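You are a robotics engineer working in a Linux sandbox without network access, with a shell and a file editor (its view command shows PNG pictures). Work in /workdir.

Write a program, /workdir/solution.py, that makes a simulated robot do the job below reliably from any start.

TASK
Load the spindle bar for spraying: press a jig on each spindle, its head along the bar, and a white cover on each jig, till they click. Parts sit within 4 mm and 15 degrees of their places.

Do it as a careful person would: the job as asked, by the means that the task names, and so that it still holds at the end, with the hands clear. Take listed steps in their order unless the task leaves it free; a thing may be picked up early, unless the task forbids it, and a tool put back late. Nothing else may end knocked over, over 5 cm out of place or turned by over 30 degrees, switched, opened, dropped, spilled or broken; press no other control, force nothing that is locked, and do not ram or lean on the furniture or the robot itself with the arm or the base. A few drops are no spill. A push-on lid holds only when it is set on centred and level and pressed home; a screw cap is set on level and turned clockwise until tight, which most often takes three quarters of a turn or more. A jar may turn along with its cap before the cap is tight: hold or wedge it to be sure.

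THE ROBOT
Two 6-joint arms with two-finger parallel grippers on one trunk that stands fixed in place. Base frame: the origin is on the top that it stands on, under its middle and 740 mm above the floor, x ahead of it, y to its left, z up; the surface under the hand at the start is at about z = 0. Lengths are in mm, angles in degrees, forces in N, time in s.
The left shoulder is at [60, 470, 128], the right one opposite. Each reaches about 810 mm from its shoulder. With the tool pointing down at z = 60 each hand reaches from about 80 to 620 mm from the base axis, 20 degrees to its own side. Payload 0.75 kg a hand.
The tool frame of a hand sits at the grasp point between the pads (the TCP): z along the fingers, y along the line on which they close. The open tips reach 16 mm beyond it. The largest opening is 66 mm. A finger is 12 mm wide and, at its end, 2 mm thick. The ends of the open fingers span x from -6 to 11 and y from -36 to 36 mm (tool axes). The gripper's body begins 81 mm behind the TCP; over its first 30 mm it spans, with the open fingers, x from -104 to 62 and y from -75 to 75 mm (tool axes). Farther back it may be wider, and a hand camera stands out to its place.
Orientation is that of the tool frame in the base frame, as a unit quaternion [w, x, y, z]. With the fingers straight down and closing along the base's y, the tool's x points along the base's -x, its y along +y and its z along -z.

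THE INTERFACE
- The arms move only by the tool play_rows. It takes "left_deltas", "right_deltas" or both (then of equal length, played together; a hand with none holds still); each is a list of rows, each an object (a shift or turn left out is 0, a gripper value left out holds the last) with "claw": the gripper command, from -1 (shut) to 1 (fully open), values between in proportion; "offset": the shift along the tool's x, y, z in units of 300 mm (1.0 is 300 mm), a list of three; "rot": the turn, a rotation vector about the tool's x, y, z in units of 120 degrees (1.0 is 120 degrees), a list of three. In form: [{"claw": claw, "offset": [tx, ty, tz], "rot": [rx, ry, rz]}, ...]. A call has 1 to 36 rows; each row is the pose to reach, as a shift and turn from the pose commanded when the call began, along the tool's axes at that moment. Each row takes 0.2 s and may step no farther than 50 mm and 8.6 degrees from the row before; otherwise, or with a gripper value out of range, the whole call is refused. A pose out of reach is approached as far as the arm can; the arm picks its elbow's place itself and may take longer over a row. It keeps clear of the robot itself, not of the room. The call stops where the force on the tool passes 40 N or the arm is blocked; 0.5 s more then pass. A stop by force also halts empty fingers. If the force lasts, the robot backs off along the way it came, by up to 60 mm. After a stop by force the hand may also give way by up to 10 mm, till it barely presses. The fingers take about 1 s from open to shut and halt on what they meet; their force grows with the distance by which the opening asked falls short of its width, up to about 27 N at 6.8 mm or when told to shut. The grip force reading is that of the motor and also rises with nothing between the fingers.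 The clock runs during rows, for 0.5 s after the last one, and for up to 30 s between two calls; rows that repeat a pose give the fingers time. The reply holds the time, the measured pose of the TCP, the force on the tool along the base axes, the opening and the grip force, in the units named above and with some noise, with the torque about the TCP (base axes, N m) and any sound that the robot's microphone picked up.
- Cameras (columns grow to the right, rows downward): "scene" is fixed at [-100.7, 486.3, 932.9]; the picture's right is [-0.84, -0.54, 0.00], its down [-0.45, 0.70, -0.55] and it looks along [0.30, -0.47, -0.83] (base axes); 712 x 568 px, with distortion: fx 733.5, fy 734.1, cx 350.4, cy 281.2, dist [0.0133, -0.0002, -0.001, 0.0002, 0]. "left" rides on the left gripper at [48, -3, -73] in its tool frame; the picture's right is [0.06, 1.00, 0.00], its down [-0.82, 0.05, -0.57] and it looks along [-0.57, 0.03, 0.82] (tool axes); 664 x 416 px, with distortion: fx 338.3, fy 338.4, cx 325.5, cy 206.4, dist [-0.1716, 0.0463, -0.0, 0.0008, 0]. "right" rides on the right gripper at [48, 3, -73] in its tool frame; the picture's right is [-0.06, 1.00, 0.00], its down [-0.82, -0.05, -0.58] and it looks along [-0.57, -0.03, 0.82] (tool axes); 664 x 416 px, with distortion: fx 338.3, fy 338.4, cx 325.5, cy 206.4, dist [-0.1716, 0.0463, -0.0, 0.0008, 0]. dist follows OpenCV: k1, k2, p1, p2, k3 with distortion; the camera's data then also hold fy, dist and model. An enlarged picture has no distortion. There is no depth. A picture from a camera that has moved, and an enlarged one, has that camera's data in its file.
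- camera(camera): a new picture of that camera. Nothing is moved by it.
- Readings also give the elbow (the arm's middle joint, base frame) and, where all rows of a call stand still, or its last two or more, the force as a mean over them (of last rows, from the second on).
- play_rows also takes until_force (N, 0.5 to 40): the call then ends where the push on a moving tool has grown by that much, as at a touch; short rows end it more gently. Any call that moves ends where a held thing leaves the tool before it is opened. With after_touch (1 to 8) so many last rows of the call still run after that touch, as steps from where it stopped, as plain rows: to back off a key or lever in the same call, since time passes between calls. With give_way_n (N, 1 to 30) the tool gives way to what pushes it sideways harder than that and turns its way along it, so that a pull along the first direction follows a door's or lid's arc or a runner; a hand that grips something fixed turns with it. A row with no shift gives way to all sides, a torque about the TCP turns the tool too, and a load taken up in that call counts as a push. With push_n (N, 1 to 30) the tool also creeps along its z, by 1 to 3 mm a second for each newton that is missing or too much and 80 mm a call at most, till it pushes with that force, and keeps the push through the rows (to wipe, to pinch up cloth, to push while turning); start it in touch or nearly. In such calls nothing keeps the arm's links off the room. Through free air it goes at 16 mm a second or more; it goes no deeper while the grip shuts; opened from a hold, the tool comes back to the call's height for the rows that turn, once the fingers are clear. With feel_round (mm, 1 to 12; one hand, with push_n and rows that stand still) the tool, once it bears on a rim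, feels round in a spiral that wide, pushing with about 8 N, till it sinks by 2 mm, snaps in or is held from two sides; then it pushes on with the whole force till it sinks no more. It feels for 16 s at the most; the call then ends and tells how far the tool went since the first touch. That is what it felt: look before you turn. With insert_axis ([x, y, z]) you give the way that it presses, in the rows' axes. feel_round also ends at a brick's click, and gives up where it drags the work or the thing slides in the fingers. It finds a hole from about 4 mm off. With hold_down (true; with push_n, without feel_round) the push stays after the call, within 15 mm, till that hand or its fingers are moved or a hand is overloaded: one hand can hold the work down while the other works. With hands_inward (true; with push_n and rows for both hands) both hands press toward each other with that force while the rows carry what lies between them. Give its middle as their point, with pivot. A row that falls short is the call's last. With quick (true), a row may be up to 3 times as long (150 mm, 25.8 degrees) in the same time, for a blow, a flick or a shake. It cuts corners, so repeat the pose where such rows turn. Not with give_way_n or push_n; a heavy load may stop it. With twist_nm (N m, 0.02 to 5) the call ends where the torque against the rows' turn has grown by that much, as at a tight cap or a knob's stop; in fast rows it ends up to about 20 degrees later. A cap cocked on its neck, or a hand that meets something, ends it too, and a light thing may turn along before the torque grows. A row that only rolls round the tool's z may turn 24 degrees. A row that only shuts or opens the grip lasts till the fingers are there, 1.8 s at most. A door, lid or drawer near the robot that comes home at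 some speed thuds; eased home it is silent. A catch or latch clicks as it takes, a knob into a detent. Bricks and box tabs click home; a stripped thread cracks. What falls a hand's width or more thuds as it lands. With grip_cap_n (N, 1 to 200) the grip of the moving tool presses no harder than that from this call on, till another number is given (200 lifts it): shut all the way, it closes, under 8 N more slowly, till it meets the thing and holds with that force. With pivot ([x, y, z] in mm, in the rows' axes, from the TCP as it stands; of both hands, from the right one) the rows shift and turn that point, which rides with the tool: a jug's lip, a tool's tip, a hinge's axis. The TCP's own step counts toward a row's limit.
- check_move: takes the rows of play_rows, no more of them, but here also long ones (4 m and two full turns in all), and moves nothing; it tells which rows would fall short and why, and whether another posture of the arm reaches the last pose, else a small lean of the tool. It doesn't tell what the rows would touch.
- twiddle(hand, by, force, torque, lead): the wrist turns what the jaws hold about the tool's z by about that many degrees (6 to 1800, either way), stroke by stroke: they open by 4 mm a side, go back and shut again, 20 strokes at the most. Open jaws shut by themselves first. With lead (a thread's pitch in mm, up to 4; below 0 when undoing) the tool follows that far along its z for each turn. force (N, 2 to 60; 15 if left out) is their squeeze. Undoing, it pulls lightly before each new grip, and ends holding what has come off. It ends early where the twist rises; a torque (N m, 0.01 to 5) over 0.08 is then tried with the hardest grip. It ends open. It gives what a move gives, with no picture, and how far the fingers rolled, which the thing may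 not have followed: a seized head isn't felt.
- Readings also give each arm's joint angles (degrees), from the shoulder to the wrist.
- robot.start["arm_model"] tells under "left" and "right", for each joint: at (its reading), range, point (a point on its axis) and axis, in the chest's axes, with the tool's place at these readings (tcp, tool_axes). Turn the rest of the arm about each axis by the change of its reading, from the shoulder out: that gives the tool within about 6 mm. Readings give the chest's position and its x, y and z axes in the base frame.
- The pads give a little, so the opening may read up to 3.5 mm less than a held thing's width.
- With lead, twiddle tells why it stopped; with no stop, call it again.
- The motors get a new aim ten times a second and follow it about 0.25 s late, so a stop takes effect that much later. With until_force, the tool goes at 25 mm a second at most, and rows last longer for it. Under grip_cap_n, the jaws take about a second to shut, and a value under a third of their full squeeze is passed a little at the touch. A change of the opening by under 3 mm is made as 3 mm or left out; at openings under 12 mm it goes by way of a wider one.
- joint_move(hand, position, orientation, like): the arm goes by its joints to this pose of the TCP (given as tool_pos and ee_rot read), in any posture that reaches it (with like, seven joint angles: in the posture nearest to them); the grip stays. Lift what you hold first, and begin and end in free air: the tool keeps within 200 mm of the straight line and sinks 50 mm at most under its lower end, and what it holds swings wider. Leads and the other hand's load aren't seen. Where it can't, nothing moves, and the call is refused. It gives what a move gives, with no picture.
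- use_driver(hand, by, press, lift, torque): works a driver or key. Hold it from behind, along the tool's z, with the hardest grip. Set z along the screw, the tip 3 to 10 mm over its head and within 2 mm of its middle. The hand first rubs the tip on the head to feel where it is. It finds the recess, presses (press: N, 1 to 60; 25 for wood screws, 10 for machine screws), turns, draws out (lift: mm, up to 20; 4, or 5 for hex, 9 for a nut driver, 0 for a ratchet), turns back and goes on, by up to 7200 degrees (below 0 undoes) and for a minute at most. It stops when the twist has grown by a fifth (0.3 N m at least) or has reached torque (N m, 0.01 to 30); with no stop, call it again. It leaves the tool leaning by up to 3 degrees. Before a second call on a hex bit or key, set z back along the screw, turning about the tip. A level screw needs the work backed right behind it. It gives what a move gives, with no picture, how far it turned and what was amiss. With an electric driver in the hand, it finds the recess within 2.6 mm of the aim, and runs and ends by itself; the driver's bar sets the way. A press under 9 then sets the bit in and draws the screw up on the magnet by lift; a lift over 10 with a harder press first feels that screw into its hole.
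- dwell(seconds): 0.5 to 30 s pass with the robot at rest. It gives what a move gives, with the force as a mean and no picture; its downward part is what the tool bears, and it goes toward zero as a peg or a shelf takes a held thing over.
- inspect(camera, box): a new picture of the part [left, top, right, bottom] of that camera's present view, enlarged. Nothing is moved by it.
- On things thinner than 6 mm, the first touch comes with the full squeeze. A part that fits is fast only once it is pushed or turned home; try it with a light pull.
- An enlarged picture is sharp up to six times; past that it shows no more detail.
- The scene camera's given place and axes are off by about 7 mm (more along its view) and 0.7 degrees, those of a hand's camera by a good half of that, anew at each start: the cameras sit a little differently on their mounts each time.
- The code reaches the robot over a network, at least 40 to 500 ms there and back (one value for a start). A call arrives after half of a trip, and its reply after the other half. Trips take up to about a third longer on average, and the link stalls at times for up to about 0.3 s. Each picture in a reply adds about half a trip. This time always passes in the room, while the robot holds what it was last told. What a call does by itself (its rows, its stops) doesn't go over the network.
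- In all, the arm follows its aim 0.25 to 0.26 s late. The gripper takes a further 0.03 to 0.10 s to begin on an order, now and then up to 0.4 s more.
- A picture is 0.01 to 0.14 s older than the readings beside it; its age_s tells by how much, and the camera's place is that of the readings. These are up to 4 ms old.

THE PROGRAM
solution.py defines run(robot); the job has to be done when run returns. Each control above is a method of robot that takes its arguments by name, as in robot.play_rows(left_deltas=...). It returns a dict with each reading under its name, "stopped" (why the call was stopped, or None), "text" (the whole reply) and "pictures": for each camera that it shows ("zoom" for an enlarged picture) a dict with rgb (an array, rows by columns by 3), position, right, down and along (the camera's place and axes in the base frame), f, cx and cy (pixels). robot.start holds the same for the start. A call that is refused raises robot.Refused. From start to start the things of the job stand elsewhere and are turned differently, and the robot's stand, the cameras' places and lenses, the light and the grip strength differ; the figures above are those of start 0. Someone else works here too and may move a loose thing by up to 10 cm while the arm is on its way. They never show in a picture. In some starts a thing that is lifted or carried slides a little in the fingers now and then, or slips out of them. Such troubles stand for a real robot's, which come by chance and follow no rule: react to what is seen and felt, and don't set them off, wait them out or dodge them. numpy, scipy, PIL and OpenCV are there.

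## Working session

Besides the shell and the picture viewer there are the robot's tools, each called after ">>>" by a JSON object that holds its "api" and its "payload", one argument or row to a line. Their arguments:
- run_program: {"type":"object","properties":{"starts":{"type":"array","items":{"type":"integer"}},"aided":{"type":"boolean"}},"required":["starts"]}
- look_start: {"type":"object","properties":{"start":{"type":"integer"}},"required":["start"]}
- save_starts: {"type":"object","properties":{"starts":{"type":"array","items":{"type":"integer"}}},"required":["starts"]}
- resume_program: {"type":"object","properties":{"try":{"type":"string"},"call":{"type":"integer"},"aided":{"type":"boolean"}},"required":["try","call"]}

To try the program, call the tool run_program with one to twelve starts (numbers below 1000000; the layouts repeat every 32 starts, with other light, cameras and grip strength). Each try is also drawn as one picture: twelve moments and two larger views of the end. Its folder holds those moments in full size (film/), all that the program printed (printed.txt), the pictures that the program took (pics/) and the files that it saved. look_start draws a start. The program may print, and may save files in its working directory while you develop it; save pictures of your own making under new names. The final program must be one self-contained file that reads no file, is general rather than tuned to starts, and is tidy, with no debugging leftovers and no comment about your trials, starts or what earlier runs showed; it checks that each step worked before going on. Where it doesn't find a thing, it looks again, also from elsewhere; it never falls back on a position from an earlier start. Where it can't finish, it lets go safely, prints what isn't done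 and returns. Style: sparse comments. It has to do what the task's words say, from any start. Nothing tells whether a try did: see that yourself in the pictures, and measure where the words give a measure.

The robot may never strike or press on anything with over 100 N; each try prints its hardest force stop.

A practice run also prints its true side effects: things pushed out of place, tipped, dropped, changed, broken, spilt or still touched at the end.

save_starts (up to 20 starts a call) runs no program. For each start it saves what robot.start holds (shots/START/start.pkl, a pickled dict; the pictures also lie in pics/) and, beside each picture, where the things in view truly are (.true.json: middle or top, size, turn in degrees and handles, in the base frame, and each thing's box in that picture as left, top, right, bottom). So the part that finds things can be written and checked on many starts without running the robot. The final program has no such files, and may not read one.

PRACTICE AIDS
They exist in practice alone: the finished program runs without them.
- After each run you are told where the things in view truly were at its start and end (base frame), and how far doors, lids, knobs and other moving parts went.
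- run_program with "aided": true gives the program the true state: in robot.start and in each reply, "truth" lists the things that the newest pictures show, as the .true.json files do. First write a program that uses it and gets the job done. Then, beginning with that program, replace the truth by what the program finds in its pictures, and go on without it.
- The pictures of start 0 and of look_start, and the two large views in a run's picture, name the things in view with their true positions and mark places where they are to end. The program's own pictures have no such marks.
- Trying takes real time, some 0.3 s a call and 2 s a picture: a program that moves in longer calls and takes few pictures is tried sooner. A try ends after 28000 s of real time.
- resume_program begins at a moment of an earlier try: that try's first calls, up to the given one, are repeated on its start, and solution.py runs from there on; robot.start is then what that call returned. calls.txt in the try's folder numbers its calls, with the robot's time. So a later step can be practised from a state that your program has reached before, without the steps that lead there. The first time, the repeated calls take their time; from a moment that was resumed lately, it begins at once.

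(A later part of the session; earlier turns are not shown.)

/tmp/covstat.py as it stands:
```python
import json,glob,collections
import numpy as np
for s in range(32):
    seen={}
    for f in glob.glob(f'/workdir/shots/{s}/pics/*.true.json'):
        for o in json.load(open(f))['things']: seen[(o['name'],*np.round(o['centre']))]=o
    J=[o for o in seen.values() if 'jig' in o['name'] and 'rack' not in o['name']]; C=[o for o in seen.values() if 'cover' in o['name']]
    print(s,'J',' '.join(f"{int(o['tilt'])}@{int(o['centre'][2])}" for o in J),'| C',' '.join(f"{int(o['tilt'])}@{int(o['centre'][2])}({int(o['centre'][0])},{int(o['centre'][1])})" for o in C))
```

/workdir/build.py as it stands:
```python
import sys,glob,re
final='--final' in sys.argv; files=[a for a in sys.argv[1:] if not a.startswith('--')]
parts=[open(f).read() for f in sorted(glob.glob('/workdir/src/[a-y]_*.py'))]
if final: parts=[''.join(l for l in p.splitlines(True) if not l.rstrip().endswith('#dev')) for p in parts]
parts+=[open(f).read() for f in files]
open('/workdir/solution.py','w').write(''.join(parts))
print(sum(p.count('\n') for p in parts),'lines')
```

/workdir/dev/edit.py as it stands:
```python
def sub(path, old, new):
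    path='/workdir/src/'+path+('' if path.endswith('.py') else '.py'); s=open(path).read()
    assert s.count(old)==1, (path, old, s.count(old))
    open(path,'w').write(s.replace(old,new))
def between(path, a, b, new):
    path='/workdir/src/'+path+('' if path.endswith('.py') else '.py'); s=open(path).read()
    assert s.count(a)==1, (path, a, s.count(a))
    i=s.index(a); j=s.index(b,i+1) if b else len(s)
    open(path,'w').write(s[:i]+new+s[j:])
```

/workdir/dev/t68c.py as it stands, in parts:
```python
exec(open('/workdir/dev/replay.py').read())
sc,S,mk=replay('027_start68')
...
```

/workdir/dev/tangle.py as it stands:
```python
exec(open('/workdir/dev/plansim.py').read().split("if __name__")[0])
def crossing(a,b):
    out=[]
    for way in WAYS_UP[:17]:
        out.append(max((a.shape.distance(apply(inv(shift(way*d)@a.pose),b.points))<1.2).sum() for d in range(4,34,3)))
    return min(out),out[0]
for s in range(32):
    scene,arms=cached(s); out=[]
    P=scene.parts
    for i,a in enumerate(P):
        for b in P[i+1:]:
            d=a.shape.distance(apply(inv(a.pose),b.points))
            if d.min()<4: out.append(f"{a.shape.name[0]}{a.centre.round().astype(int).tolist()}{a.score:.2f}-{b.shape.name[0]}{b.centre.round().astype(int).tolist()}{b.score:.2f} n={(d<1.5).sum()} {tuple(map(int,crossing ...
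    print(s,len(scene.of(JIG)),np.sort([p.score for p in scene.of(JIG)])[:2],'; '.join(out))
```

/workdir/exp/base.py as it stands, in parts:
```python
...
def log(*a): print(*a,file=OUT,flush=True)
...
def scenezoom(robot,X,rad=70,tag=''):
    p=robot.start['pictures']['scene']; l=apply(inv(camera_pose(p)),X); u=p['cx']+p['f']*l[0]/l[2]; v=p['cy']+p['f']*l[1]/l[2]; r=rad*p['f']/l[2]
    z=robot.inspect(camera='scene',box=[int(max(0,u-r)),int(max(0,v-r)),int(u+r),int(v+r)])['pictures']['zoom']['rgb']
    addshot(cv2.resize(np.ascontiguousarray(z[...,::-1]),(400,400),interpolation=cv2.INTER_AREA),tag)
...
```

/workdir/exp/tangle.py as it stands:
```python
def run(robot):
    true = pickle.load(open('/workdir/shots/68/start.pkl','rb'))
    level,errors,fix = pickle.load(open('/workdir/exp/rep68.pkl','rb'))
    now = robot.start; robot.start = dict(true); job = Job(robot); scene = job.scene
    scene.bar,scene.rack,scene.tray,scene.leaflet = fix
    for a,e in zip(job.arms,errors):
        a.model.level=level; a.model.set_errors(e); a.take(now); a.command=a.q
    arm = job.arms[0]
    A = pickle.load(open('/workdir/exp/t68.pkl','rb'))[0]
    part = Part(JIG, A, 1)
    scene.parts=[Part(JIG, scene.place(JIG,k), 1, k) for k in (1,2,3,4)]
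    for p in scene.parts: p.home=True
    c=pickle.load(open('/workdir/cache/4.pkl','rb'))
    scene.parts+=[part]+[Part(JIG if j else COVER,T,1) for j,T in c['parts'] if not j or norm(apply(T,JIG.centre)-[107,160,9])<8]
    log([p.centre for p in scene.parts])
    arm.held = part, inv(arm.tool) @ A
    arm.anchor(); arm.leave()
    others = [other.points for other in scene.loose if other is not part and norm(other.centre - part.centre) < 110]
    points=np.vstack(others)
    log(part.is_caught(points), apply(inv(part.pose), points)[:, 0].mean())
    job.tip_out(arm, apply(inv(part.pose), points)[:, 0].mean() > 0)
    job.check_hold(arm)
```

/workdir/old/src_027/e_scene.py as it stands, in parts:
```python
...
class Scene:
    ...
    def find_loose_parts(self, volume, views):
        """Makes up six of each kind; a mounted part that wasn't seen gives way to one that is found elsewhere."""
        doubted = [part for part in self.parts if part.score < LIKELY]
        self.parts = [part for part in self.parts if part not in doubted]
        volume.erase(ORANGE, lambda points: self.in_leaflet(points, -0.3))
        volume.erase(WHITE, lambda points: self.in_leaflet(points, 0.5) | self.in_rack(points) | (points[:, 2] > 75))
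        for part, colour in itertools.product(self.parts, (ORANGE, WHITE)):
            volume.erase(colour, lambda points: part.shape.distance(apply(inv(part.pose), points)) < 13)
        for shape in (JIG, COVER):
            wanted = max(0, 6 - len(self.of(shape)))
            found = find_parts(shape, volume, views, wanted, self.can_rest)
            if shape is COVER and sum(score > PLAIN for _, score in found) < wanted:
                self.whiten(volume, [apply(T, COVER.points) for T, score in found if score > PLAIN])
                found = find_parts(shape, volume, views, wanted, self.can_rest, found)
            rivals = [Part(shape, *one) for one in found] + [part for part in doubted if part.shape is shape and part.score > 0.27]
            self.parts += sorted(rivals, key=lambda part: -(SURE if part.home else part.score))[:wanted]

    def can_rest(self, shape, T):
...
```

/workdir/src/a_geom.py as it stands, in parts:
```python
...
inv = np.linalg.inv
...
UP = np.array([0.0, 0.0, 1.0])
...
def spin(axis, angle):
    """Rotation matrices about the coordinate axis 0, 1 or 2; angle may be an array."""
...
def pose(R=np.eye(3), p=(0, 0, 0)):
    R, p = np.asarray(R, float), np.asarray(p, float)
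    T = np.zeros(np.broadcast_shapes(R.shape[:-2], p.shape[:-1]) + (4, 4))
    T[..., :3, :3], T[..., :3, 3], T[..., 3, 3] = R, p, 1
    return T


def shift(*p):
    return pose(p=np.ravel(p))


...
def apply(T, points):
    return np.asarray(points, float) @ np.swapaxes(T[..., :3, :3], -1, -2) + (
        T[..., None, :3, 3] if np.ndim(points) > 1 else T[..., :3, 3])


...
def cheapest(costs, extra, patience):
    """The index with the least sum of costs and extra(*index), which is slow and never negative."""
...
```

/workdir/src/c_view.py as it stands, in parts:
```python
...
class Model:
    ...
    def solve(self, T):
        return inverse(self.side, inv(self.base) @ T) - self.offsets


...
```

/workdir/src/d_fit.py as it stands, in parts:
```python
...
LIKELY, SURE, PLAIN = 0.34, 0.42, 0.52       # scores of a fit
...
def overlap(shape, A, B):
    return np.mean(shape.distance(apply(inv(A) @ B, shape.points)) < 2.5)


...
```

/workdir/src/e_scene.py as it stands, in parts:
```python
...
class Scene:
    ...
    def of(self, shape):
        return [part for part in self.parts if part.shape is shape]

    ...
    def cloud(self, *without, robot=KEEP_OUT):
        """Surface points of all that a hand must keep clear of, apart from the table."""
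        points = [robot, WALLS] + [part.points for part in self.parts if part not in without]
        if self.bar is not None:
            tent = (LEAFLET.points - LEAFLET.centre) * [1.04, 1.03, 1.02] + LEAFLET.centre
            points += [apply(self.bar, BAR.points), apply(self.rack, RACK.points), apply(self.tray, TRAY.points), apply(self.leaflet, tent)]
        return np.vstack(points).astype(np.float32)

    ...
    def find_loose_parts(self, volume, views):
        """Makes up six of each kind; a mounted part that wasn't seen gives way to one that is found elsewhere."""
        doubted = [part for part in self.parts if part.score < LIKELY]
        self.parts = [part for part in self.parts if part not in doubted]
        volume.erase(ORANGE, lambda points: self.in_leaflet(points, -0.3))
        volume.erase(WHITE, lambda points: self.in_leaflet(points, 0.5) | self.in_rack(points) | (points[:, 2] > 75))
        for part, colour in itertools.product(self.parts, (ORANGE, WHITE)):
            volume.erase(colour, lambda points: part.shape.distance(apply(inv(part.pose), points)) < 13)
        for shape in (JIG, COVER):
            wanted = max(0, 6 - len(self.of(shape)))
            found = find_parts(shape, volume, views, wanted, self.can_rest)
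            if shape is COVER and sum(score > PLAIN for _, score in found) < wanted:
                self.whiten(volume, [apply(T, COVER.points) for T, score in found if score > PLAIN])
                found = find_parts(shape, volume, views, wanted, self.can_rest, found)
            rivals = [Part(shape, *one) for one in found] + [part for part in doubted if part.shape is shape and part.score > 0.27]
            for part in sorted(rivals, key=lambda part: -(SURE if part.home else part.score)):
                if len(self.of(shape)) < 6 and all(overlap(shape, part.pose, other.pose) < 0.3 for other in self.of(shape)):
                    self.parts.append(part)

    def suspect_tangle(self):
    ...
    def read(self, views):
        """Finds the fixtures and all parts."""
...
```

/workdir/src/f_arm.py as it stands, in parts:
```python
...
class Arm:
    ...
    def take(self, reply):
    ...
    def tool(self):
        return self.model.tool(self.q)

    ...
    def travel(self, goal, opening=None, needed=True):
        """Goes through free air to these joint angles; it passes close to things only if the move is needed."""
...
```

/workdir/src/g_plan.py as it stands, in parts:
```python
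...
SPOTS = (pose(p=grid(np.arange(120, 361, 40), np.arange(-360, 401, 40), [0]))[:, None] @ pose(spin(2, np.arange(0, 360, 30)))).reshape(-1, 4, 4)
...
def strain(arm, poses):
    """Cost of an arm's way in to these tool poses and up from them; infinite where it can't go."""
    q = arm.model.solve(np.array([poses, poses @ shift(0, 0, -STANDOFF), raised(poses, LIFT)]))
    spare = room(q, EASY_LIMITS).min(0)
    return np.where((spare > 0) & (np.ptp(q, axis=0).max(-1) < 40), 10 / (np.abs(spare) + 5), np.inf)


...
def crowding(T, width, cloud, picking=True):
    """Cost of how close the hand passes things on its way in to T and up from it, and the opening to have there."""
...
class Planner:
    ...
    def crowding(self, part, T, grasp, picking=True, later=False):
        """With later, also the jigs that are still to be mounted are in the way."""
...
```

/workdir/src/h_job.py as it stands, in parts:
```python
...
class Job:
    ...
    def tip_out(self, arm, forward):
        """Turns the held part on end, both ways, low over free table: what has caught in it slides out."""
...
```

View /workdir/v/a.jpg

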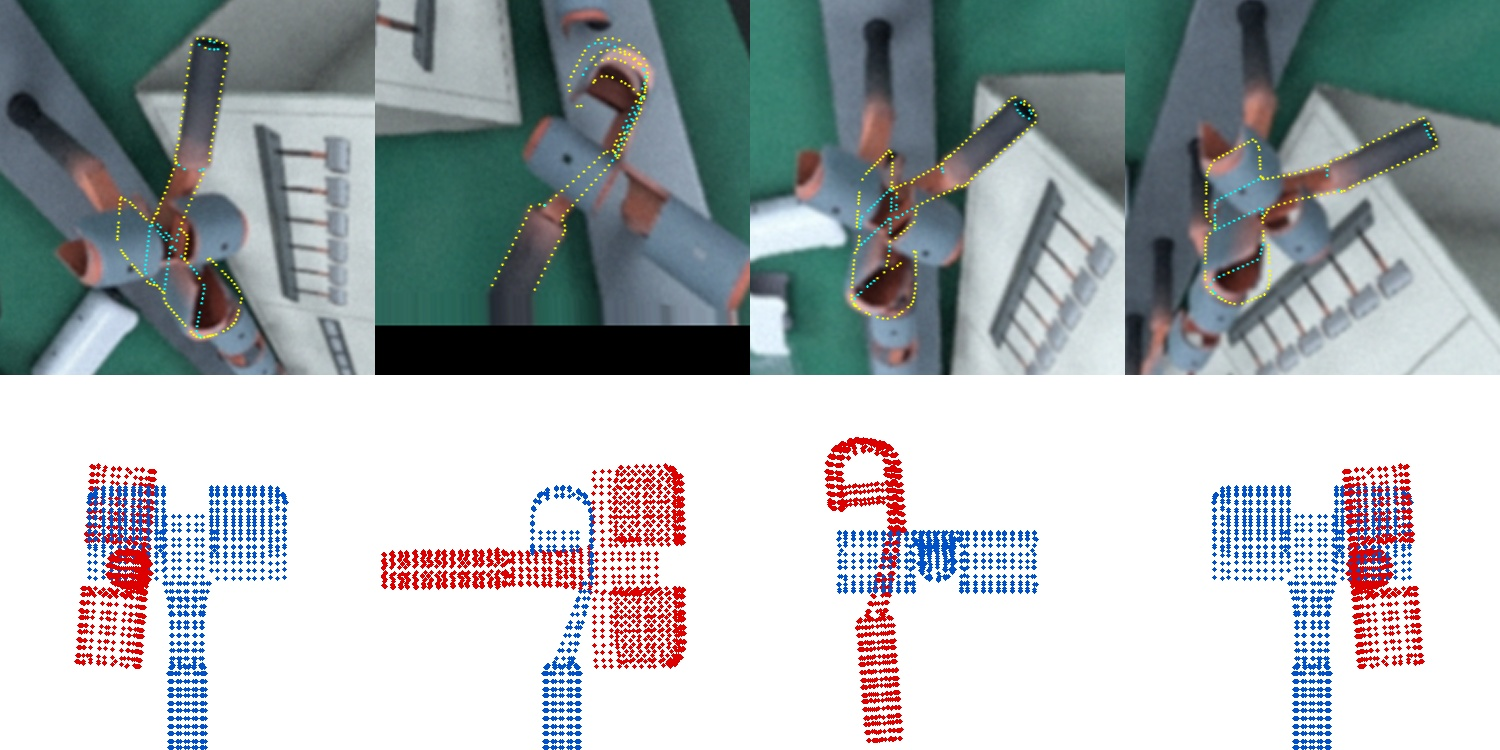

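```bash
cd /workdir && python - <<'E'
s=open('/workdir/exp/tangle.py').read()
s=s[:s.index("    job.tip_out(")]+'''
    in_hand=arm.held[1]; cloud=scene.cloud(part)
    space = cKDTree(cloud[:, :2]).query(SPOTS[:, :2, 3], distance_upper_bound=90)[0]
    poses = SPOTS @ pose(spin(1, -80), (0, 0, 150)) @ shift(0, 0, 16 - part.shape.high[2]) @ inv(in_hand)
    costs = strain(arm, poses) + np.abs(arm.model.solve(poses) - arm.q).sum(1) / 40 - np.minimum(space, 90) / 5
    index, _ = cheapest(costs, lambda k: crowding(poses[k], arm.opening, cloud, False)[0], 100)
    arm.travel(arm.model.solve(poses[index]))
    def look(tag): scenezoom(robot, apply(arm.tool @ in_hand, [0, 0, 70]) - 40 * UP, 130, tag); log(tag, arm.heard, arm.opening, arm.reply['stopped'], arm.reply['clock'])
    look('tip')
    up=arm.tool[2,:3]
    rows=[{"offset":(up*120*(k%2==0)/300).tolist()} for k in range(12)]
    arm.take(robot.play_rows(left_deltas=rows,quick=True)); look('shake1')
    rows=[{"offset":(up*140*(k%4<2)/300).tolist()} for k in range(16)]
    arm.take(robot.play_rows(left_deltas=rows,quick=True)); look('shake2')
    for ax in np.eye(3):
        rows=[{"rot":(ax*25*(k%2==0)/120).tolist()} for k in range(12)]
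        arm.take(robot.play_rows(left_deltas=rows,quick=True)); look('rot')
'''
open('/workdir/exp/tangle2.py','w').write(s)
E
python build.py exp/base.py exp/tangle2.py
```

```text
2078 lines
```

>>> {"api": "resume_program", "payload": {
  "try": "027_start68",
  "call": 254
}}

```text
start 68: the program ran to its end; ended at 488 s after 15 calls; force stops 0; side effects: ld jig is still touched; ld jig is still touched; picture: runs/031_start68/film.png
truly, at the start (base frame, mm): clean jig middle [409.0, 169.0, 47.0], turned -92.0 degrees; clean jig middle [106.0, 164.0, 9.0], turned 119.0 degrees; clean jig middle [113.0, 137.0, 11.0], turned -153.0 degrees; clean jig middle [205.0, 134.0, 19.0], turned 173.0 degrees; clean jig middle [144.0, -9.0, 8.0], turned 91.0 degrees; clean jig middle [443.0, 365.0, 8.0], turned -64.0 degrees; bare cover middle [319.0, 80.0, 12.0], turned -168.0 degrees; bare cover middle [360.0, -303.0, 12.0], turned -35.0 degrees; bare cover middle [112.0, -100.0, 12.0], turned 119.0 degrees; bare cover middle [291.0, -21.0, 12.0], turned -96.0 degrees; bare cover middle [155.0, -291.0, 12.0], turned -64.0 degrees; supply blister tray middle [235.0, -170.0, 8.0], turned -90.0 degrees; leaflet middle [522.0, -35.0, 133.0], turned -92.0 degrees
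truly, at the end (base frame, mm): clean jig middle [385.0, 135.0, 86.0], turned -92.0 degrees; clean jig middle [314.0, 401.0, 111.0], turned -84.0 degrees; clean jig middle [295.0, 425.0, 139.0], turned 166.0 degrees; clean jig middle [385.0, -45.0, 86.0], turned 86.0 degrees; clean jig middle [385.0, -135.0, 86.0], turned 91.0 degrees; clean jig middle [385.0, 45.0, 86.0], turned 88.0 degrees; bare cover middle [319.0, 80.0, 12.0], turned -168.0 degrees; bare cover middle [360.0, -303.0, 12.0], turned -35.0 degrees; bare cover middle [112.0, -100.0, 12.0], turned 119.0 degrees; bare cover middle [291.0, -21.0, 12.0], turned -96.0 degrees; bare cover middle [155.0, -291.0, 12.0], turned -64.0 degrees
```

```bash
cd /workdir && cp -r src old/src_tip && cp old/src_027/*.py src/ && python - <<'E'
import sys; sys.path.insert(0,'/workdir/dev')
from edit import *
sub('e_scene','''            self.parts += sorted(rivals, key=lambda part: -(SURE if part.home else part.score))[:wanted]
''','''            for part in sorted(rivals, key=lambda part: -(SURE if part.home else part.score)):
                if len(self.of(shape)) < 6 and all(overlap(shape, part.pose, other.pose) < 0.3 for other in self.of(shape)):
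                    self.parts.append(part)
''')
E
python build.py exp/base.py
```

```text
2001 lines
```

>>> {"api": "run_program", "payload": {
  "starts": [102,105,112,127,106,118]
}}

```text
start 102: the program ran to its end; ended at 1484 s after 875 calls; force stops 0; side effects: none; picture: runs/032_start102/film.png
truly, at the start (base frame, mm): clean jig middle [383.0, 267.0, 8.0], turned -165.0 degrees; clean jig middle [285.0, 460.0, 8.0], turned 43.0 degrees; clean jig middle [160.0, 176.0, 8.0], turned 115.0 degrees; clean jig middle [367.0, 153.0, 8.0], turned -24.0 degrees; clean jig middle [169.0, 310.0, 8.0], turned 93.0 degrees; clean jig middle [247.0, 89.0, 8.0], turned 15.0 degrees; bare cover middle [191.0, -40.0, 12.0], turned -60.0 degrees; bare cover middle [124.0, 55.0, 12.0], turned 59.0 degrees; bare cover middle [276.0, -6.0, 12.0], turned -179.0 degrees; bare cover middle [370.0, 14.0, 12.0], turned -160.0 degrees; bare cover middle [87.0, -110.0, 12.0], turned 171.0 degrees; bare cover middle [281.0, -208.0, 20.0], turned -97.0 degrees; supply blister tray middle [328.0, -174.0, 8.0], turned -97.0 degrees; leaflet middle [577.0, 90.0, 133.0], turned -89.0 degrees
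truly, at the end (base frame, mm): clean jig middle [435.0, 275.0, 86.0], turned 92.0 degrees; clean jig middle [435.0, 5.0, 86.0], turned 90.0 degrees; clean jig middle [435.0, -85.0, 86.0], turned 91.0 degrees; clean jig middle [435.0, 95.0, 86.0], turned 91.0 degrees; clean jig middle [435.0, 185.0, 86.0], turned 91.0 degrees; clean jig middle [435.0, -175.0, 86.0], turned 91.0 degrees; bare cover middle [435.0, 185.0, 124.0], turned 91.0 degrees; bare cover middle [435.0, 95.0, 124.0], turned 90.0 degrees; bare cover middle [435.0, 5.0, 124.0], turned 90.0 degrees; bare cover middle [435.0, 275.0, 124.0], turned 90.0 degrees; bare cover middle [435.0, -85.0, 124.0], turned 90.0 degrees; bare cover middle [435.0, -175.0, 124.0], turned 90.0 degrees; supply blister tray middle [328.0, -174.0, 8.0], turned -97.0 degrees
Trouble: stopped in row 7 (left hand): the held thing left the tool; the commanded pose is now the measured one
Trouble: a cover isn't where it was
All six jigs and covers are home.

start 105: the program ran to its end; ended at 1901 s after 1004 calls; force stops 0; side effects: none; picture: runs/032_start105/film.png
truly, at the start (base frame, mm): clean jig middle [380.0, 365.0, 8.0], turned -77.0 degrees; clean jig middle [373.0, 156.0, 8.0], turned 3.0 degrees; clean jig middle [233.0, 194.0, 8.0], turned -166.0 degrees; clean jig middle [198.0, 141.0, 8.0], turned 19.0 degrees; clean jig middle [381.0, 24.0, 8.0], turned -14.0 degrees; clean jig middle [322.0, 366.0, 11.0], turned -165.0 degrees; bare cover middle [366.0, -291.0, 12.0], turned -178.0 degrees; bare cover middle [262.0, 26.0, 12.0], turned -118.0 degrees; bare cover middle [285.0, -79.0, 20.0], turned -90.0 degrees; bare cover middle [352.0, -225.0, 12.0], turned -165.0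 degrees; bare cover middle [146.0, 29.0, 12.0], turned -26.0 degrees; bare cover middle [106.0, -82.0, 12.0], turned -83.0 degrees; supply blister tray middle [285.0, -120.0, 8.0], turned -90.0 degrees; leaflet middle [579.0, 107.0, 133.0], turned -96.0 degrees
truly, at the end (base frame, mm): clean jig middle [435.0, 185.0, 86.0], turned 89.0 degrees; clean jig middle [435.0, 5.0, 86.0], turned 89.0 degrees; clean jig middle [435.0, 275.0, 86.0], turned 88.0 degrees; clean jig middle [435.0, 95.0, 86.0], turned 89.0 degrees; clean jig middle [435.0, -85.0, 86.0], turned 92.0 degrees; clean jig middle [435.0, -175.0, 86.0], turned 91.0 degrees; bare cover middle [435.0, 5.0, 124.0], turned -91.0 degrees; bare cover middle [435.0, 275.0, 124.0], turned -90.0 degrees; bare cover middle [435.0, -175.0, 124.0], turned -90.0 degrees; bare cover middle [435.0, -85.0, 124.0], turned 91.0 degrees; bare cover middle [435.0, 95.0, 124.0], turned 90.0 degrees; bare cover middle [435.0, 185.0, 124.0], turned -90.0 degrees
Trouble: the fingers have met something
Trouble: the fingers have met something
Trouble: the fingers didn't close on a cover as planned
All six jigs and covers are home.

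start 112: the program ran to its end; ended at 1173 s after 748 calls; force stops 0; side effects: none; picture: runs/032_start112/film.png
truly, at the start (base frame, mm): clean jig middle [333.0, 339.0, 8.0], turned 120.0 degrees; clean jig middle [313.0, 95.0, 13.0], turned 144.0 degrees; clean jig middle [218.0, 402.0, 12.0], turned -147.0 degrees; clean jig middle [94.0, 285.0, 8.0], turned 78.0 degrees; clean jig middle [125.0, 19.0, 8.0], turned -18.0 degrees; clean jig middle [325.0, 205.0, 8.0], turned -9.0 degrees; bare cover middle [277.0, -79.0, 20.0], turned -90.0 degrees; bare cover middle [113.0, -224.0, 12.0], turned -128.0 degrees; bare cover middle [334.0, -82.0, 12.0], turned -104.0 degrees; bare cover middle [108.0, 133.0, 12.0], turned 83.0 degrees; bare cover middle [110.0, -138.0, 12.0], turned 22.0 degrees; bare cover middle [268.0, 16.0, 12.0], turned -34.0 degrees; scrap tray middle [350.0, 800.0, 15.0], turned -90.0 degrees; supply blister tray middle [235.0, -120.0, 8.0], turned -90.0 degrees; leaflet middle [550.0, 135.0, 133.0], turned -92.0 degrees
truly, at the end (base frame, mm): clean jig middle [385.0, 95.0, 86.0], turned 89.0 degrees; clean jig middle [385.0, -85.0, 86.0], turned 91.0 degrees; clean jig middle [385.0, -175.0, 86.0], turned 91.0 degrees; clean jig middle [385.0, 5.0, 86.0], turned 89.0 degrees; clean jig middle [385.0, 275.0, 86.0], turned 89.0 degrees; clean jig middle [385.0, 185.0, 86.0], turned 89.0 degrees; bare cover middle [385.0, -175.0, 124.0], turned 90.0 degrees; bare cover middle [385.0, 5.0, 124.0], turned 89.0 degrees; bare cover middle [385.0, -85.0, 124.0], turned -90.0 degrees; bare cover middle [385.0, 95.0, 124.0], turned 90.0 degrees; bare cover middle [385.0, 275.0, 124.0], turned 90.0 degrees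; bare cover middle [385.0, 185.0, 124.0], turned -90.0 degrees
All six jigs and covers are home.

start 127: the program ran to its end; ended at 1186 s after 745 calls; force stops 0; side effects: none; picture: runs/032_start127/film.png
truly, at the start (base frame, mm): clean jig middle [345.0, 241.0, 14.0], turned -9.0 degrees; clean jig middle [149.0, -10.0, 8.0], turned -174.0 degrees; clean jig middle [319.0, 372.0, 19.0], turned -55.0 degrees; clean jig middle [341.0, 396.0, 8.0], turned -78.0 degrees; clean jig middle [345.0, -114.0, 26.0], turned -117.0 degrees; clean jig middle [122.0, 284.0, 8.0], turned 88.0 degrees; bare cover middle [330.0, -56.0, 12.0], turned -92.0 degrees; bare cover middle [61.0, -166.0, 12.0], turned 145.0 degrees; bare cover middle [245.0, -323.0, 12.0], turned 38.0 degrees; bare cover middle [234.0, -210.0, 20.0], turned -90.0 degrees; bare cover middle [273.0, -43.0, 12.0], turned -85.0 degrees; bare cover middle [149.0, 120.0, 12.0], turned -162.0 degrees; supply blister tray middle [234.0, -170.0, 8.0], turned -89.0 degrees; leaflet middle [532.0, -13.0, 133.0], turned -91.0 degrees
truly, at the end (base frame, mm): clean jig middle [385.0, 225.0, 86.0], turned 91.0 degrees; clean jig middle [385.0, -225.0, 86.0], turned 90.0 degrees; clean jig middle [385.0, 45.0, 86.0], turned 90.0 degrees; clean jig middle [385.0, -45.0, 86.0], turned 91.0 degrees; clean jig middle [385.0, -135.0, 86.0], turned -89.0 degrees; clean jig middle [385.0, 135.0, 86.0], turned 89.0 degrees; bare cover middle [385.0, -135.0, 124.0], turned 90.0 degrees; bare cover middle [385.0, 45.0, 124.0], turned -90.0 degrees; bare cover middle [385.0, 135.0, 124.0], turned 90.0 degrees; bare cover middle [385.0, -225.0, 124.0], turned -90.0 degrees; bare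 cover middle [385.0, 225.0, 124.0], turned 90.0 degrees; bare cover middle [385.0, -45.0, 124.0], turned 90.0 degrees; scrap tray middle [350.0, 750.0, 15.0], turned -90.0 degrees
All six jigs and covers are home.

start 106: the program ran to its end; ended at 1124 s after 741 calls; force stops 0; side effects: none; picture: runs/032_start106/film.png
truly, at the start (base frame, mm): clean jig middle [330.0, 323.0, 10.0], turned -58.0 degrees; clean jig middle [298.0, 255.0, 30.0], turned -34.0 degrees; clean jig middle [329.0, 74.0, 10.0], turned 23.0 degrees; clean jig middle [321.0, 164.0, 15.0], turned 119.0 degrees; clean jig middle [172.0, 299.0, 8.0], turned -72.0 degrees; clean jig middle [273.0, 39.0, 8.0], turned -81.0 degrees; bare cover middle [134.0, 121.0, 12.0], turned -97.0 degrees; bare cover middle [121.0, -131.0, 12.0], turned -21.0 degrees; bare cover middle [128.0, -39.0, 12.0], turned 101.0 degrees; bare cover middle [205.0, 17.0, 12.0], turned -64.0 degrees; bare cover middle [255.0, -309.0, 12.0], turned 158.0 degrees; bare cover middle [115.0, -226.0, 12.0], turned -68.0 degrees; supply blister tray middle [235.0, -120.0, 8.0], turned -90.0 degrees
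truly, at the end (base frame, mm): clean jig middle [385.0, 95.0, 86.0], turned 91.0 degrees; clean jig middle [385.0, 275.0, 86.0], turned -90.0 degrees; clean jig middle [385.0, 185.0, 86.0], turned -91.0 degrees; clean jig middle [385.0, 5.0, 86.0], turned 90.0 degrees; clean jig middle [385.0, -85.0, 86.0], turned 89.0 degrees; clean jig middle [385.0, -175.0, 86.0], turned 91.0 degrees; bare cover middle [385.0, 185.0, 124.0], turned 90.0 degrees; bare cover middle [385.0, -175.0, 124.0], turned -90.0 degrees; bare cover middle [385.0, 95.0, 124.0], turned 90.0 degrees; bare cover middle [385.0, 275.0, 124.0], turned 90.0 degrees; bare cover middle [385.0, -85.0, 124.0], turned 90.0 degrees; bare cover middle [385.0, 5.0, 124.0], turned 90.0 degrees
All six jigs and covers are home.

start 118: the program ran to its end; ended at 1960 s after 954 calls; force stops 0; side effects: none; picture: runs/032_start118/film.png
truly, at the start (base frame, mm): clean jig middle [144.0, 163.0, 8.0], turned -60.0 degrees; clean jig middle [415.0, 253.0, 35.0], turned 48.0 degrees; clean jig middle [352.0, 370.0, 8.0], turned 175.0 degrees; clean jig middle [419.0, 109.0, 29.0], turned 73.0 degrees; clean jig middle [122.0, -126.0, 8.0], turned 62.0 degrees; clean jig middle [382.0, -203.0, 8.0], turned -1.0 degrees; bare cover middle [251.0, 217.0, 12.0], turned 104.0 degrees; bare cover middle [197.0, -11.0, 12.0], turned -83.0 degrees; bare cover middle [381.0, -63.0, 12.0], turned 105.0 degrees; bare cover middle [295.0, -282.0, 12.0], turned 8.0 degrees; bare cover middle [351.0, 38.0, 12.0], turned -85.0 degrees; bare cover middle [232.0, 33.0, 12.0], turned -49.0 degrees; supply blister tray middle [285.0, -120.0, 8.0], turned -90.0 degrees; leaflet middle [572.0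, 114.0, 133.0], turned -94.0 degrees
truly, at the end (base frame, mm): clean jig middle [435.0, 5.0, 86.0], turned 90.0 degrees; clean jig middle [435.0, 275.0, 86.0], turned -91.0 degrees; clean jig middle [435.0, 185.0, 86.0], turned 89.0 degrees; clean jig middle [435.0, 95.0, 86.0], turned 90.0 degrees; clean jig middle [435.0, -85.0, 86.0], turned 92.0 degrees; clean jig middle [435.0, -175.0, 86.0], turned 92.0 degrees; bare cover middle [435.0, 5.0, 124.0], turned -91.0 degrees; bare cover middle [435.0, 95.0, 124.0], turned 90.0 degrees; bare cover middle [435.0, -175.0, 124.0], turned -89.0 degrees; bare cover middle [435.0, -85.0, 124.0], turned -89.0 degrees; bare cover middle [435.0, 275.0, 124.0], turned 89.0 degrees; bare cover middle [435.0, 185.0, 124.0], turned 90.0 degrees
Trouble: a jig has left the fingers
Trouble: stopped in row 3 (left hand): the held thing left the tool; the commanded pose is now the measured one
All six jigs and covers are home.
```

```bash
cd /workdir; python dev/covstat.py runs/032_start105 | cut -c1-200; python dev/covstat.py runs/032_start118 | cut -c1-200
```

```text
== runs/032_start105
lj [368,157,9] -> 2 c4.7 tip[0,-3,25] a[0.0,-1.0,-0.3] ex0.78 T:Trouble the fingers have met something S
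rc [347,-224,12] -> 360.,-240.,1.,0.,0. c14.2 tip[24,9,0] a[-0.3,1.0,-0.0] ex0.96 op28.6/31.400000000000002 @33
lj [318,367,12] -> 175.,163.3,-0.5,0.9,0.2 c21.9 tip[2,-2,11] a[0.7,-0.7,-0.3] ex0.71![0,-8,1,-5,0,-1] T:Trouble the fingers have met something S
lj [317,368,9] -> 175.,163.3,0.,1.,0.1 c26.8 tip[0,-3,50] a[0.0,-1.0,-0.2] ex0.82 op10.3/10.5 @39
rc [360,-241,36] -> 1 c2.7 tip[3,0,-4] a[0.5,0.0,-0.9] ex0.8 op24.0/24.2 @49 seatT
rc [280,-78,19] -> 0 c5.9 tip[1,0,0] a[0.3,0.0,-1.0] ex0.82 op23.7/24.2 @55 seatT
rc [141,31,12] -> 120.,0.,-1.,0.,0. c8.3 tip[4,7,1] a[0.5,0.9,-0.0] ex0.94 op28.8/28.8 @61
lc [120,0,36] -> 3 c1.5 tip[3,0,-4] a[0.5,0.0,-0.9] ex0.78 op23.7/24.2 @65 seatT
lc [257,27,12] -> 240.,40.,1.,0.,0. c8.8 tip[-4,8,1] a[-0.5,0.9,-0.0] ex0.95 op28.5/28.8 @71
lc [240,40,36] -> 5 c2.1 tip[-5,0,-3] a[-0.7,0.0,-0.7] ex0.81 op23.7/24.2 @75 seatT
rc [360,-290,12] -> 360.,-280.,-1.,0.,0. c10.1 tip[4,7,1] a[0.5,0.9,-0.0] ex0.94 op28.0/28.8 @81
rc [360,-280,36] -> 2 c1.8 tip[3,0,-4] a[0.5,0.0,-0.9] ex0.59 op23.5/24.2 @85 seatT
rc [101,-81,12] -> 240.,40.,0.,1.,0. c32.9 tip[0,-10,1] a[0.0,-1.0,-0.0] ex0.93 op30.0/28.8 @91
lc [240,40,12] -> 120.,40.,-1.,0.,0. c12.4 tip[4,-7,1] a[0.5,-0.9,-0.0] ex0.86![2,2,6,-14,1,-2]
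rc [242,35,14] -> 240.,40.,-1.,0.,0. c13.5 tip[0,0,-1] a[0.5,-0.8,-0.3] ex0.84![0,-2,-1,34,0,1]
rc [242,35,12] -> 241.6,34.7,'NUDGE' c27.8 tip[0,6,0] a[0.0,-1.0,-0.0] ex0.95
rc [244,37,18] -> 120.,120.,1.,0.,0. c16.0 tip[10,-9,1] a[-0.3,-1.0,-0.0] ex0.9![-1,-6,0,0,-17,-2]
lc [242,39,14] -> 120.,40.,-1.,0.,0. c46.8 tip[7,8,0] a[0.5,-0.9,-0.0] ex0.93 op0.5/29.0 @103 T:Lost the fingers didn't close on a cover as planned S
rc [242,53,16] -> 120.,40.,1.,0.,0. c10.6 tip[-3,0,2] a[-0.5,0.0,0.9] ex0.83 op23.5/24.2 @105 RP
lc [120,40,36] -> 4 c2.1 tip[-3,0,-4] a[-0.5,0.0,-0.9] ex0.66 op23.8/24.2 @110 seatT S
== runs/032_start118
lj [144,165,9] -> 4 c1.1 tip[0,-2,25] a[0.0,-0.9,-0.5] ex0.78 op10.4/12 @1 T:Lost a jig has left the fingers S
rc [354,44,12] -> 120.,-40.,-1.,0.,0. c9.8 tip[4,7,1] a[0.5,0.9,-0.0] ex0.94 op28.4/28.8 @22
lc [386,-56,12] -> 200.,120.,1.,0.,0. c22.7 tip[-13,-2,1] a[-0.5,-0.9,-0.0] ex0.95 op28.4/29.0 @32
lc [120,-40,36] -> 5 c2.3 tip[5,0,-3] a[0.7,0.0,-0.7] ex0.85 op23.8/24.2 @48 seatT
rc [200,120,36] -> 0 c2.9 tip[-5,0,-3] a[-0.7,0.0,-0.7] ex0.86 op23.8/24.2 @54 seatT
rc [304,-276,12] -> 360.,-240.,-1.,0.,0. c8.8 tip[4,7,1] a[0.5,0.9,-0.0] ex0.93 op27.7/28.8 @60
rc [360,-240,36] -> 1 c1.7 tip[3,0,-4] a[0.5,0.0,-0.9] ex0.69 op23.8/24.2 @64 seatT
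rc [202,-8,12] -> 120.,80.,-1.,0.,0. c10.4 tip[16,7,1] a[0.5,0.9,-0.0] ex0.9 op28.1/28.8 @70
lc [120,80,36] -> 3 c1.7 tip[3,0,-4] a[0.5,0.0,-0.9] ex0.57![1,-8,-5,3,0,0]
lc [120,71,36] -> 3 c1.6 tip[3,0,-4] a[0.5,0.0,-0.9] ex0.82![0,-3,2,-44,-1,0]
lc [121,67,36] -> 3 c2.1 tip[3,0,-4] a[0.5,0.0,-0.9] ex0.84 op23.8/24.2 @78 seatT
rc [235,36,12] -> 200.,80.,1.,0.,0. c9.2 tip[-4,8,1] a[-0.5,0.9,-0.0] ex0.91 op27.7/28.8 @84
lc [200,80,36] -> 4 c1.7 tip[-3,0,-4] a[-0.5,0.0,-0.9] ex0.77 op23.8/24.2 @88 seatF PRESS seatF
lc [434,192,124] -> 4 c0.6 tip[0,0,-7] a[0.0,0.0,-1.0] ex0.88 op23.4/24.2 @95 seatT
lc [250,220,12] -> 240.,120.,-1.,0.,0. c25.4 tip[-25,2,0] a[0.5,0.9,-0.0] ex0.94 op29.2/31.6 @101 T:Trouble stopped in row 3 (left hand): the held thing S
lc [235,156,16] -> 240.,120.,-1.,0.,0. c9.3 tip[5,0,1] a[0.7,0.0,0.7] ex0.84 op23.4/24.2 @104
lc [240,120,36] -> 2 c1.8 tip[3,0,-4] a[0.5,0.0,-0.9] ex0.71 op23.8/24.2 @108 seatT S
```

>>> {"api": "run_program", "payload": {
  "starts": [119,117,96,97,99,103]
}}

```text
start 119: the program ran to its end; ended at 2256 s after 1138 calls; force stops 0; side effects: none; picture: runs/033_start119/film.png
truly, at the start (base frame, mm): clean jig middle [205.0, 329.0, 8.0], turned 118.0 degrees; clean jig middle [382.0, 90.0, 8.0], turned -24.0 degrees; clean jig middle [442.0, 377.0, 8.0], turned 96.0 degrees; clean jig middle [161.0, 191.0, 8.0], turned 43.0 degrees; clean jig middle [215.0, 231.0, 10.0], turned 19.0 degrees; clean jig middle [493.0, 21.0, 45.0], turned 85.0 degrees; bare cover middle [327.0, -79.0, 20.0], turned -90.0 degrees; bare cover middle [109.0, -39.0, 12.0], turned -115.0 degrees; bare cover middle [391.0, -151.0, 12.0], turned -93.0 degrees; bare cover middle [277.0, 5.0, 12.0], turned 8.0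 degrees; bare cover middle [170.0, -215.0, 12.0], turned -167.0 degrees; bare cover middle [144.0, 78.0, 12.0], turned -151.0 degrees; supply blister tray middle [285.0, -120.0, 8.0], turned -90.0 degrees; leaflet middle [580.0, 30.0, 133.0], turned -96.0 degrees
truly, at the end (base frame, mm): clean jig middle [435.0, -85.0, 86.0], turned 89.0 degrees; clean jig middle [435.0, 95.0, 86.0], turned 89.0 degrees; clean jig middle [435.0, 185.0, 86.0], turned 88.0 degrees; clean jig middle [435.0, 275.0, 86.0], turned 88.0 degrees; clean jig middle [435.0, -175.0, 86.0], turned -90.0 degrees; clean jig middle [435.0, 5.0, 86.0], turned 91.0 degrees; bare cover middle [435.0, -175.0, 124.0], turned -90.0 degrees; bare cover middle [435.0, 185.0, 124.0], turned -91.0 degrees; bare cover middle [435.0, -85.0, 124.0], turned 90.0 degrees; bare cover middle [435.0, 275.0, 124.0], turned -91.0 degrees; bare cover middle [435.0, 95.0, 124.0], turned 90.0 degrees; bare cover middle [435.0, 5.0, 124.0], turned 90.0 degrees
Trouble: stopped in row 8 (right hand): the held thing left the tool; the commanded pose is now the measured one
Trouble: stopped in row 7 (left hand): the held thing left the tool; the commanded pose is now the measured one
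Trouble: stopped in row 4 (left hand): the force on the tool changed by as much as was asked; the commanded pose now lies on the row's line, as far along as the tool got
Trouble: out of reach
All six jigs and covers are home.

start 117: the program ran to its end; ended at 1397 s after 862 calls; force stops 0; side effects: none; picture: runs/033_start117/film.png
truly, at the start (base frame, mm): clean jig middle [116.0, 321.0, 8.0], turned -66.0 degrees; clean jig middle [295.0, 243.0, 8.0], turned 159.0 degrees; clean jig middle [327.0, 174.0, 8.0], turned -19.0 degrees; clean jig middle [332.0, 349.0, 8.0], turned -119.0 degrees; clean jig middle [463.0, 158.0, 43.0], turned 92.0 degrees; clean jig middle [290.0, -17.0, 8.0], turned -147.0 degrees; bare cover middle [155.0, 61.0, 12.0], turned -8.0 degrees; bare cover middle [368.0, -314.0, 12.0], turned -59.0 degrees; bare cover middle [235.0, -129.0, 20.0], turned -90.0 degrees; bare cover middle [133.0, -25.0, 12.0], turned 40.0 degrees; bare cover middle [75.0, 186.0, 12.0], turned -82.0 degrees; bare cover middle [84.0, -251.0, 12.0], turned -95.0 degrees; supply blister tray middle [235.0, -170.0, 8.0], turned -90.0 degrees
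truly, at the end (base frame, mm): clean jig middle [385.0, -45.0, 86.0], turned 89.0 degrees; clean jig middle [385.0, 135.0, 86.0], turned 89.0 degrees; clean jig middle [385.0, 45.0, 86.0], turned 89.0 degrees; clean jig middle [385.0, 225.0, 86.0], turned 89.0 degrees; clean jig middle [385.0, -135.0, 86.0], turned -91.0 degrees; clean jig middle [385.0, -225.0, 86.0], turned 90.0 degrees; bare cover middle [385.0, 135.0, 124.0], turned 90.0 degrees; bare cover middle [385.0, -45.0, 124.0], turned -90.0 degrees; bare cover middle [385.0, -225.0, 124.0], turned -90.0 degrees; bare cover middle [385.0, 225.0, 124.0], turned 90.0 degrees; bare cover middle [385.0, 45.0, 124.0], turned -90.0 degrees; bare cover middle [385.0, -135.0, 124.0], turned 89.0 degrees; scrap tray middle [350.0, 750.0, 15.0], turned -90.0 degrees
Trouble: a jig isn't where it was
All six jigs and covers are home.

start 96: the program ran to its end; ended at 1353 s after 849 calls; force stops 0; side effects: none; picture: runs/033_start96/film.png
truly, at the start (base frame, mm): clean jig middle [356.0, 349.0, 8.0], turned -166.0 degrees; clean jig middle [158.0, 91.0, 8.0], turned 85.0 degrees; clean jig middle [346.0, -5.0, 8.0], turned -139.0 degrees; clean jig middle [191.0, 247.0, 8.0], turned -73.0 degrees; clean jig middle [265.0, 39.0, 12.0], turned -38.0 degrees; clean jig middle [346.0, 251.0, 8.0], turned 162.0 degrees; bare cover middle [109.0, -10.0, 12.0], turned -165.0 degrees; bare cover middle [375.0, 125.0, 12.0], turned 85.0 degrees; bare cover middle [185.0, -16.0, 12.0], turned -99.0 degrees; bare cover middle [396.0, -304.0, 12.0], turned 118.0 degrees; bare cover middle [182.0, -264.0, 12.0], turned 116.0 degrees; bare cover middle [243.0, -160.0, 20.0], turned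 -90.0 degrees; supply blister tray middle [285.0, -120.0, 8.0], turned -90.0 degrees; leaflet middle [587.0, 70.0, 133.0], turned -87.0 degrees
truly, at the end (base frame, mm): clean jig middle [435.0, -85.0, 86.0], turned 89.0 degrees; clean jig middle [435.0, -175.0, 86.0], turned 91.0 degrees; clean jig middle [435.0, 95.0, 86.0], turned 90.0 degrees; clean jig middle [435.0, 5.0, 86.0], turned 90.0 degrees; clean jig middle [435.0, 185.0, 86.0], turned 90.0 degrees; clean jig middle [435.0, 275.0, 86.0], turned 90.0 degrees; bare cover middle [435.0, -85.0, 124.0], turned 90.0 degrees; bare cover middle [435.0, 95.0, 124.0], turned -90.0 degrees; bare cover middle [435.0, 275.0, 124.0], turned -90.0 degrees; bare cover middle [435.0, 5.0, 124.0], turned 90.0 degrees; bare cover middle [435.0, 185.0, 124.0], turned 90.0 degrees; bare cover middle [435.0, -175.0, 124.0], turned -90.0 degrees
Trouble: stopped in row 15 (left hand): the held thing left the tool; the commanded pose is now the measured one
Trouble: a cover isn't where it was
All six jigs and covers are home.

start 97: the program ran to its end; ended at 1120 s after 727 calls; force stops 0; side effects: none; picture: runs/033_start97/film.png
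truly, at the start (base frame, mm): clean jig middle [435.0, 311.0, 19.0], turned 141.0 degrees; clean jig middle [298.0, 408.0, 9.0], turned 118.0 degrees; clean jig middle [259.0, 417.0, 8.0], turned 31.0 degrees; clean jig middle [365.0, 166.0, 15.0], turned -55.0 degrees; clean jig middle [370.0, 333.0, 8.0], turned 128.0 degrees; clean jig middle [157.0, 2.0, 8.0], turned -167.0 degrees; bare cover middle [385.0, 53.0, 12.0], turned 83.0 degrees; bare cover middle [327.0, -160.0, 20.0], turned -90.0 degrees; bare cover middle [302.0, -289.0, 12.0], turned 92.0 degrees; bare cover middle [231.0, -298.0, 12.0], turned 123.0 degrees; bare cover middle [213.0, 188.0, 12.0], turned -63.0 degrees; bare cover middle [243.0, -160.0, 20.0], turned -90.0 degrees; supply blister tray middle [285.0, -120.0, 8.0], turned -90.0 degrees; leaflet middle [599.0, -10.0, 133.0], turned -92.0 degrees
truly, at the end (base frame, mm): clean jig middle [435.0, 275.0, 86.0], turned 88.0 degrees; clean jig middle [435.0, 5.0, 86.0], turned 89.0 degrees; clean jig middle [435.0, 95.0, 86.0], turned 89.0 degrees; clean jig middle [435.0, 185.0, 86.0], turned -91.0 degrees; clean jig middle [435.0, -85.0, 86.0], turned 91.0 degrees; clean jig middle [435.0, -175.0, 86.0], turned 91.0 degrees; bare cover middle [435.0, -175.0, 124.0], turned 90.0 degrees; bare cover middle [435.0, 185.0, 124.0], turned -90.0 degrees; bare cover middle [435.0, 5.0, 124.0], turned 90.0 degrees; bare cover middle [435.0, 95.0, 124.0], turned 90.0 degrees; bare cover middle [435.0, 275.0, 124.0], turned 89.0 degrees; bare cover middle [435.0, -85.0, 124.0], turned -90.0 degrees
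All six jigs and covers are home.

start 99: the program ran to its end; ended at 1627 s after 833 calls; force stops 0; side effects: none; picture: runs/033_start99/film.png
truly, at the start (base frame, mm): clean jig middle [257.0, 323.0, 8.0], turned 76.0 degrees; clean jig middle [302.0, 439.0, 8.0], turned 35.0 degrees; clean jig middle [139.0, 328.0, 8.0], turned 26.0 degrees; clean jig middle [124.0, 159.0, 8.0], turned 4.0 degrees; clean jig middle [335.0, 173.0, 8.0], turned -16.0 degrees; clean jig middle [187.0, 73.0, 8.0], turned -147.0 degrees; bare cover middle [272.0, -297.0, 12.0], turned 100.0 degrees; bare cover middle [97.0, -31.0, 12.0], turned 104.0 degrees; bare cover middle [192.0, -279.0, 12.0], turned -171.0 degrees; bare cover middle [340.0, -326.0, 12.0], turned 64.0 degrees; bare cover middle [46.0, -137.0, 12.0], turned -61.0 degrees; bare cover middle [202.0, -44.0, 12.0], turned 95.0 degrees; supply blister tray middle [235.0, -170.0, 8.0], turned -90.0 degrees; leaflet middle [566.0, -70.0, 133.0], turned -90.0 degrees
truly, at the end (base frame, mm): clean jig middle [385.0, -225.0, 86.0], turned 91.0 degrees; clean jig middle [385.0, 45.0, 86.0], turned 89.0 degrees; clean jig middle [385.0, 225.0, 86.0], turned 87.0 degrees; clean jig middle [385.0, 135.0, 86.0], turned 90.0 degrees; clean jig middle [385.0, -135.0, 86.0], turned 91.0 degrees; bare cover middle [385.0, -225.0, 124.0], turned 90.0 degrees; bare cover middle [385.0, -135.0, 124.0], turned 92.0 degrees; bare cover middle [385.0, 225.0, 124.0], turned 88.0 degrees; bare cover middle [385.0, 135.0, 124.0], turned 90.0 degrees; scrap tray middle [350.0, 750.0, 15.0], turned -90.0 degrees
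Trouble: a jig isn't where it was
All six jigs and covers are home.

start 103: the program ran to its end; ended at 1398 s after 808 calls; force stops 0; side effects: none; picture: runs/033_start103/film.png
truly, at the start (base frame, mm): clean jig middle [252.0, 311.0, 8.0], turned -179.0 degrees; clean jig middle [192.0, 26.0, 8.0], turned -161.0 degrees; clean jig middle [126.0, -130.0, 9.0], turned -136.0 degrees; clean jig middle [389.0, 317.0, 8.0], turned 110.0 degrees; clean jig middle [281.0, 375.0, 8.0], turned 68.0 degrees; clean jig middle [134.0, 197.0, 8.0], turned 38.0 degrees; bare cover middle [224.0, 206.0, 12.0], turned 107.0 degrees; bare cover middle [268.0, -376.0, 12.0], turned 86.0 degrees; bare cover middle [373.0, 14.0, 12.0], turned -67.0 degrees; bare cover middle [421.0, -324.0, 12.0], turned 62.0 degrees; bare cover middle [299.0, -8.0, 15.0], turned 127.0 degrees; bare cover middle [148.0, -167.0, 12.0], turned -4.0 degrees; supply blister tray middle [285.0, -170.0, 8.0], turned -90.0 degrees; leaflet middle [563.0, -56.0, 133.0], turned -90.0 degrees
truly, at the end (base frame, mm): clean jig middle [435.0, 45.0, 86.0], turned 90.0 degrees; clean jig middle [435.0, -135.0, 86.0], turned 91.0 degrees; clean jig middle [435.0, -45.0, 86.0], turned 90.0 degrees; clean jig middle [435.0, 225.0, 86.0], turned 91.0 degrees; clean jig middle [435.0, -225.0, 86.0], turned 91.0 degrees; clean jig middle [435.0, 135.0, 86.0], turned 89.0 degrees; bare cover middle [435.0, -225.0, 124.0], turned -90.0 degrees; bare cover middle [435.0, 45.0, 124.0], turned 90.0 degrees; bare cover middle [435.0, -135.0, 124.0], turned 90.0 degrees; bare cover middle [435.0, -45.0, 124.0], turned 90.0 degrees; bare cover middle [435.0, 225.0, 124.0], turned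 90.0 degrees; bare cover middle [435.0, 135.0, 124.0], turned 90.0 degrees; scrap tray middle [400.0, 750.0, 15.0], turned -90.0 degrees; supply blister tray middle [285.0, -170.0, 8.0], turned -90.0 degrees
Trouble: a jig isn't where it was
All six jigs and covers are home.
```

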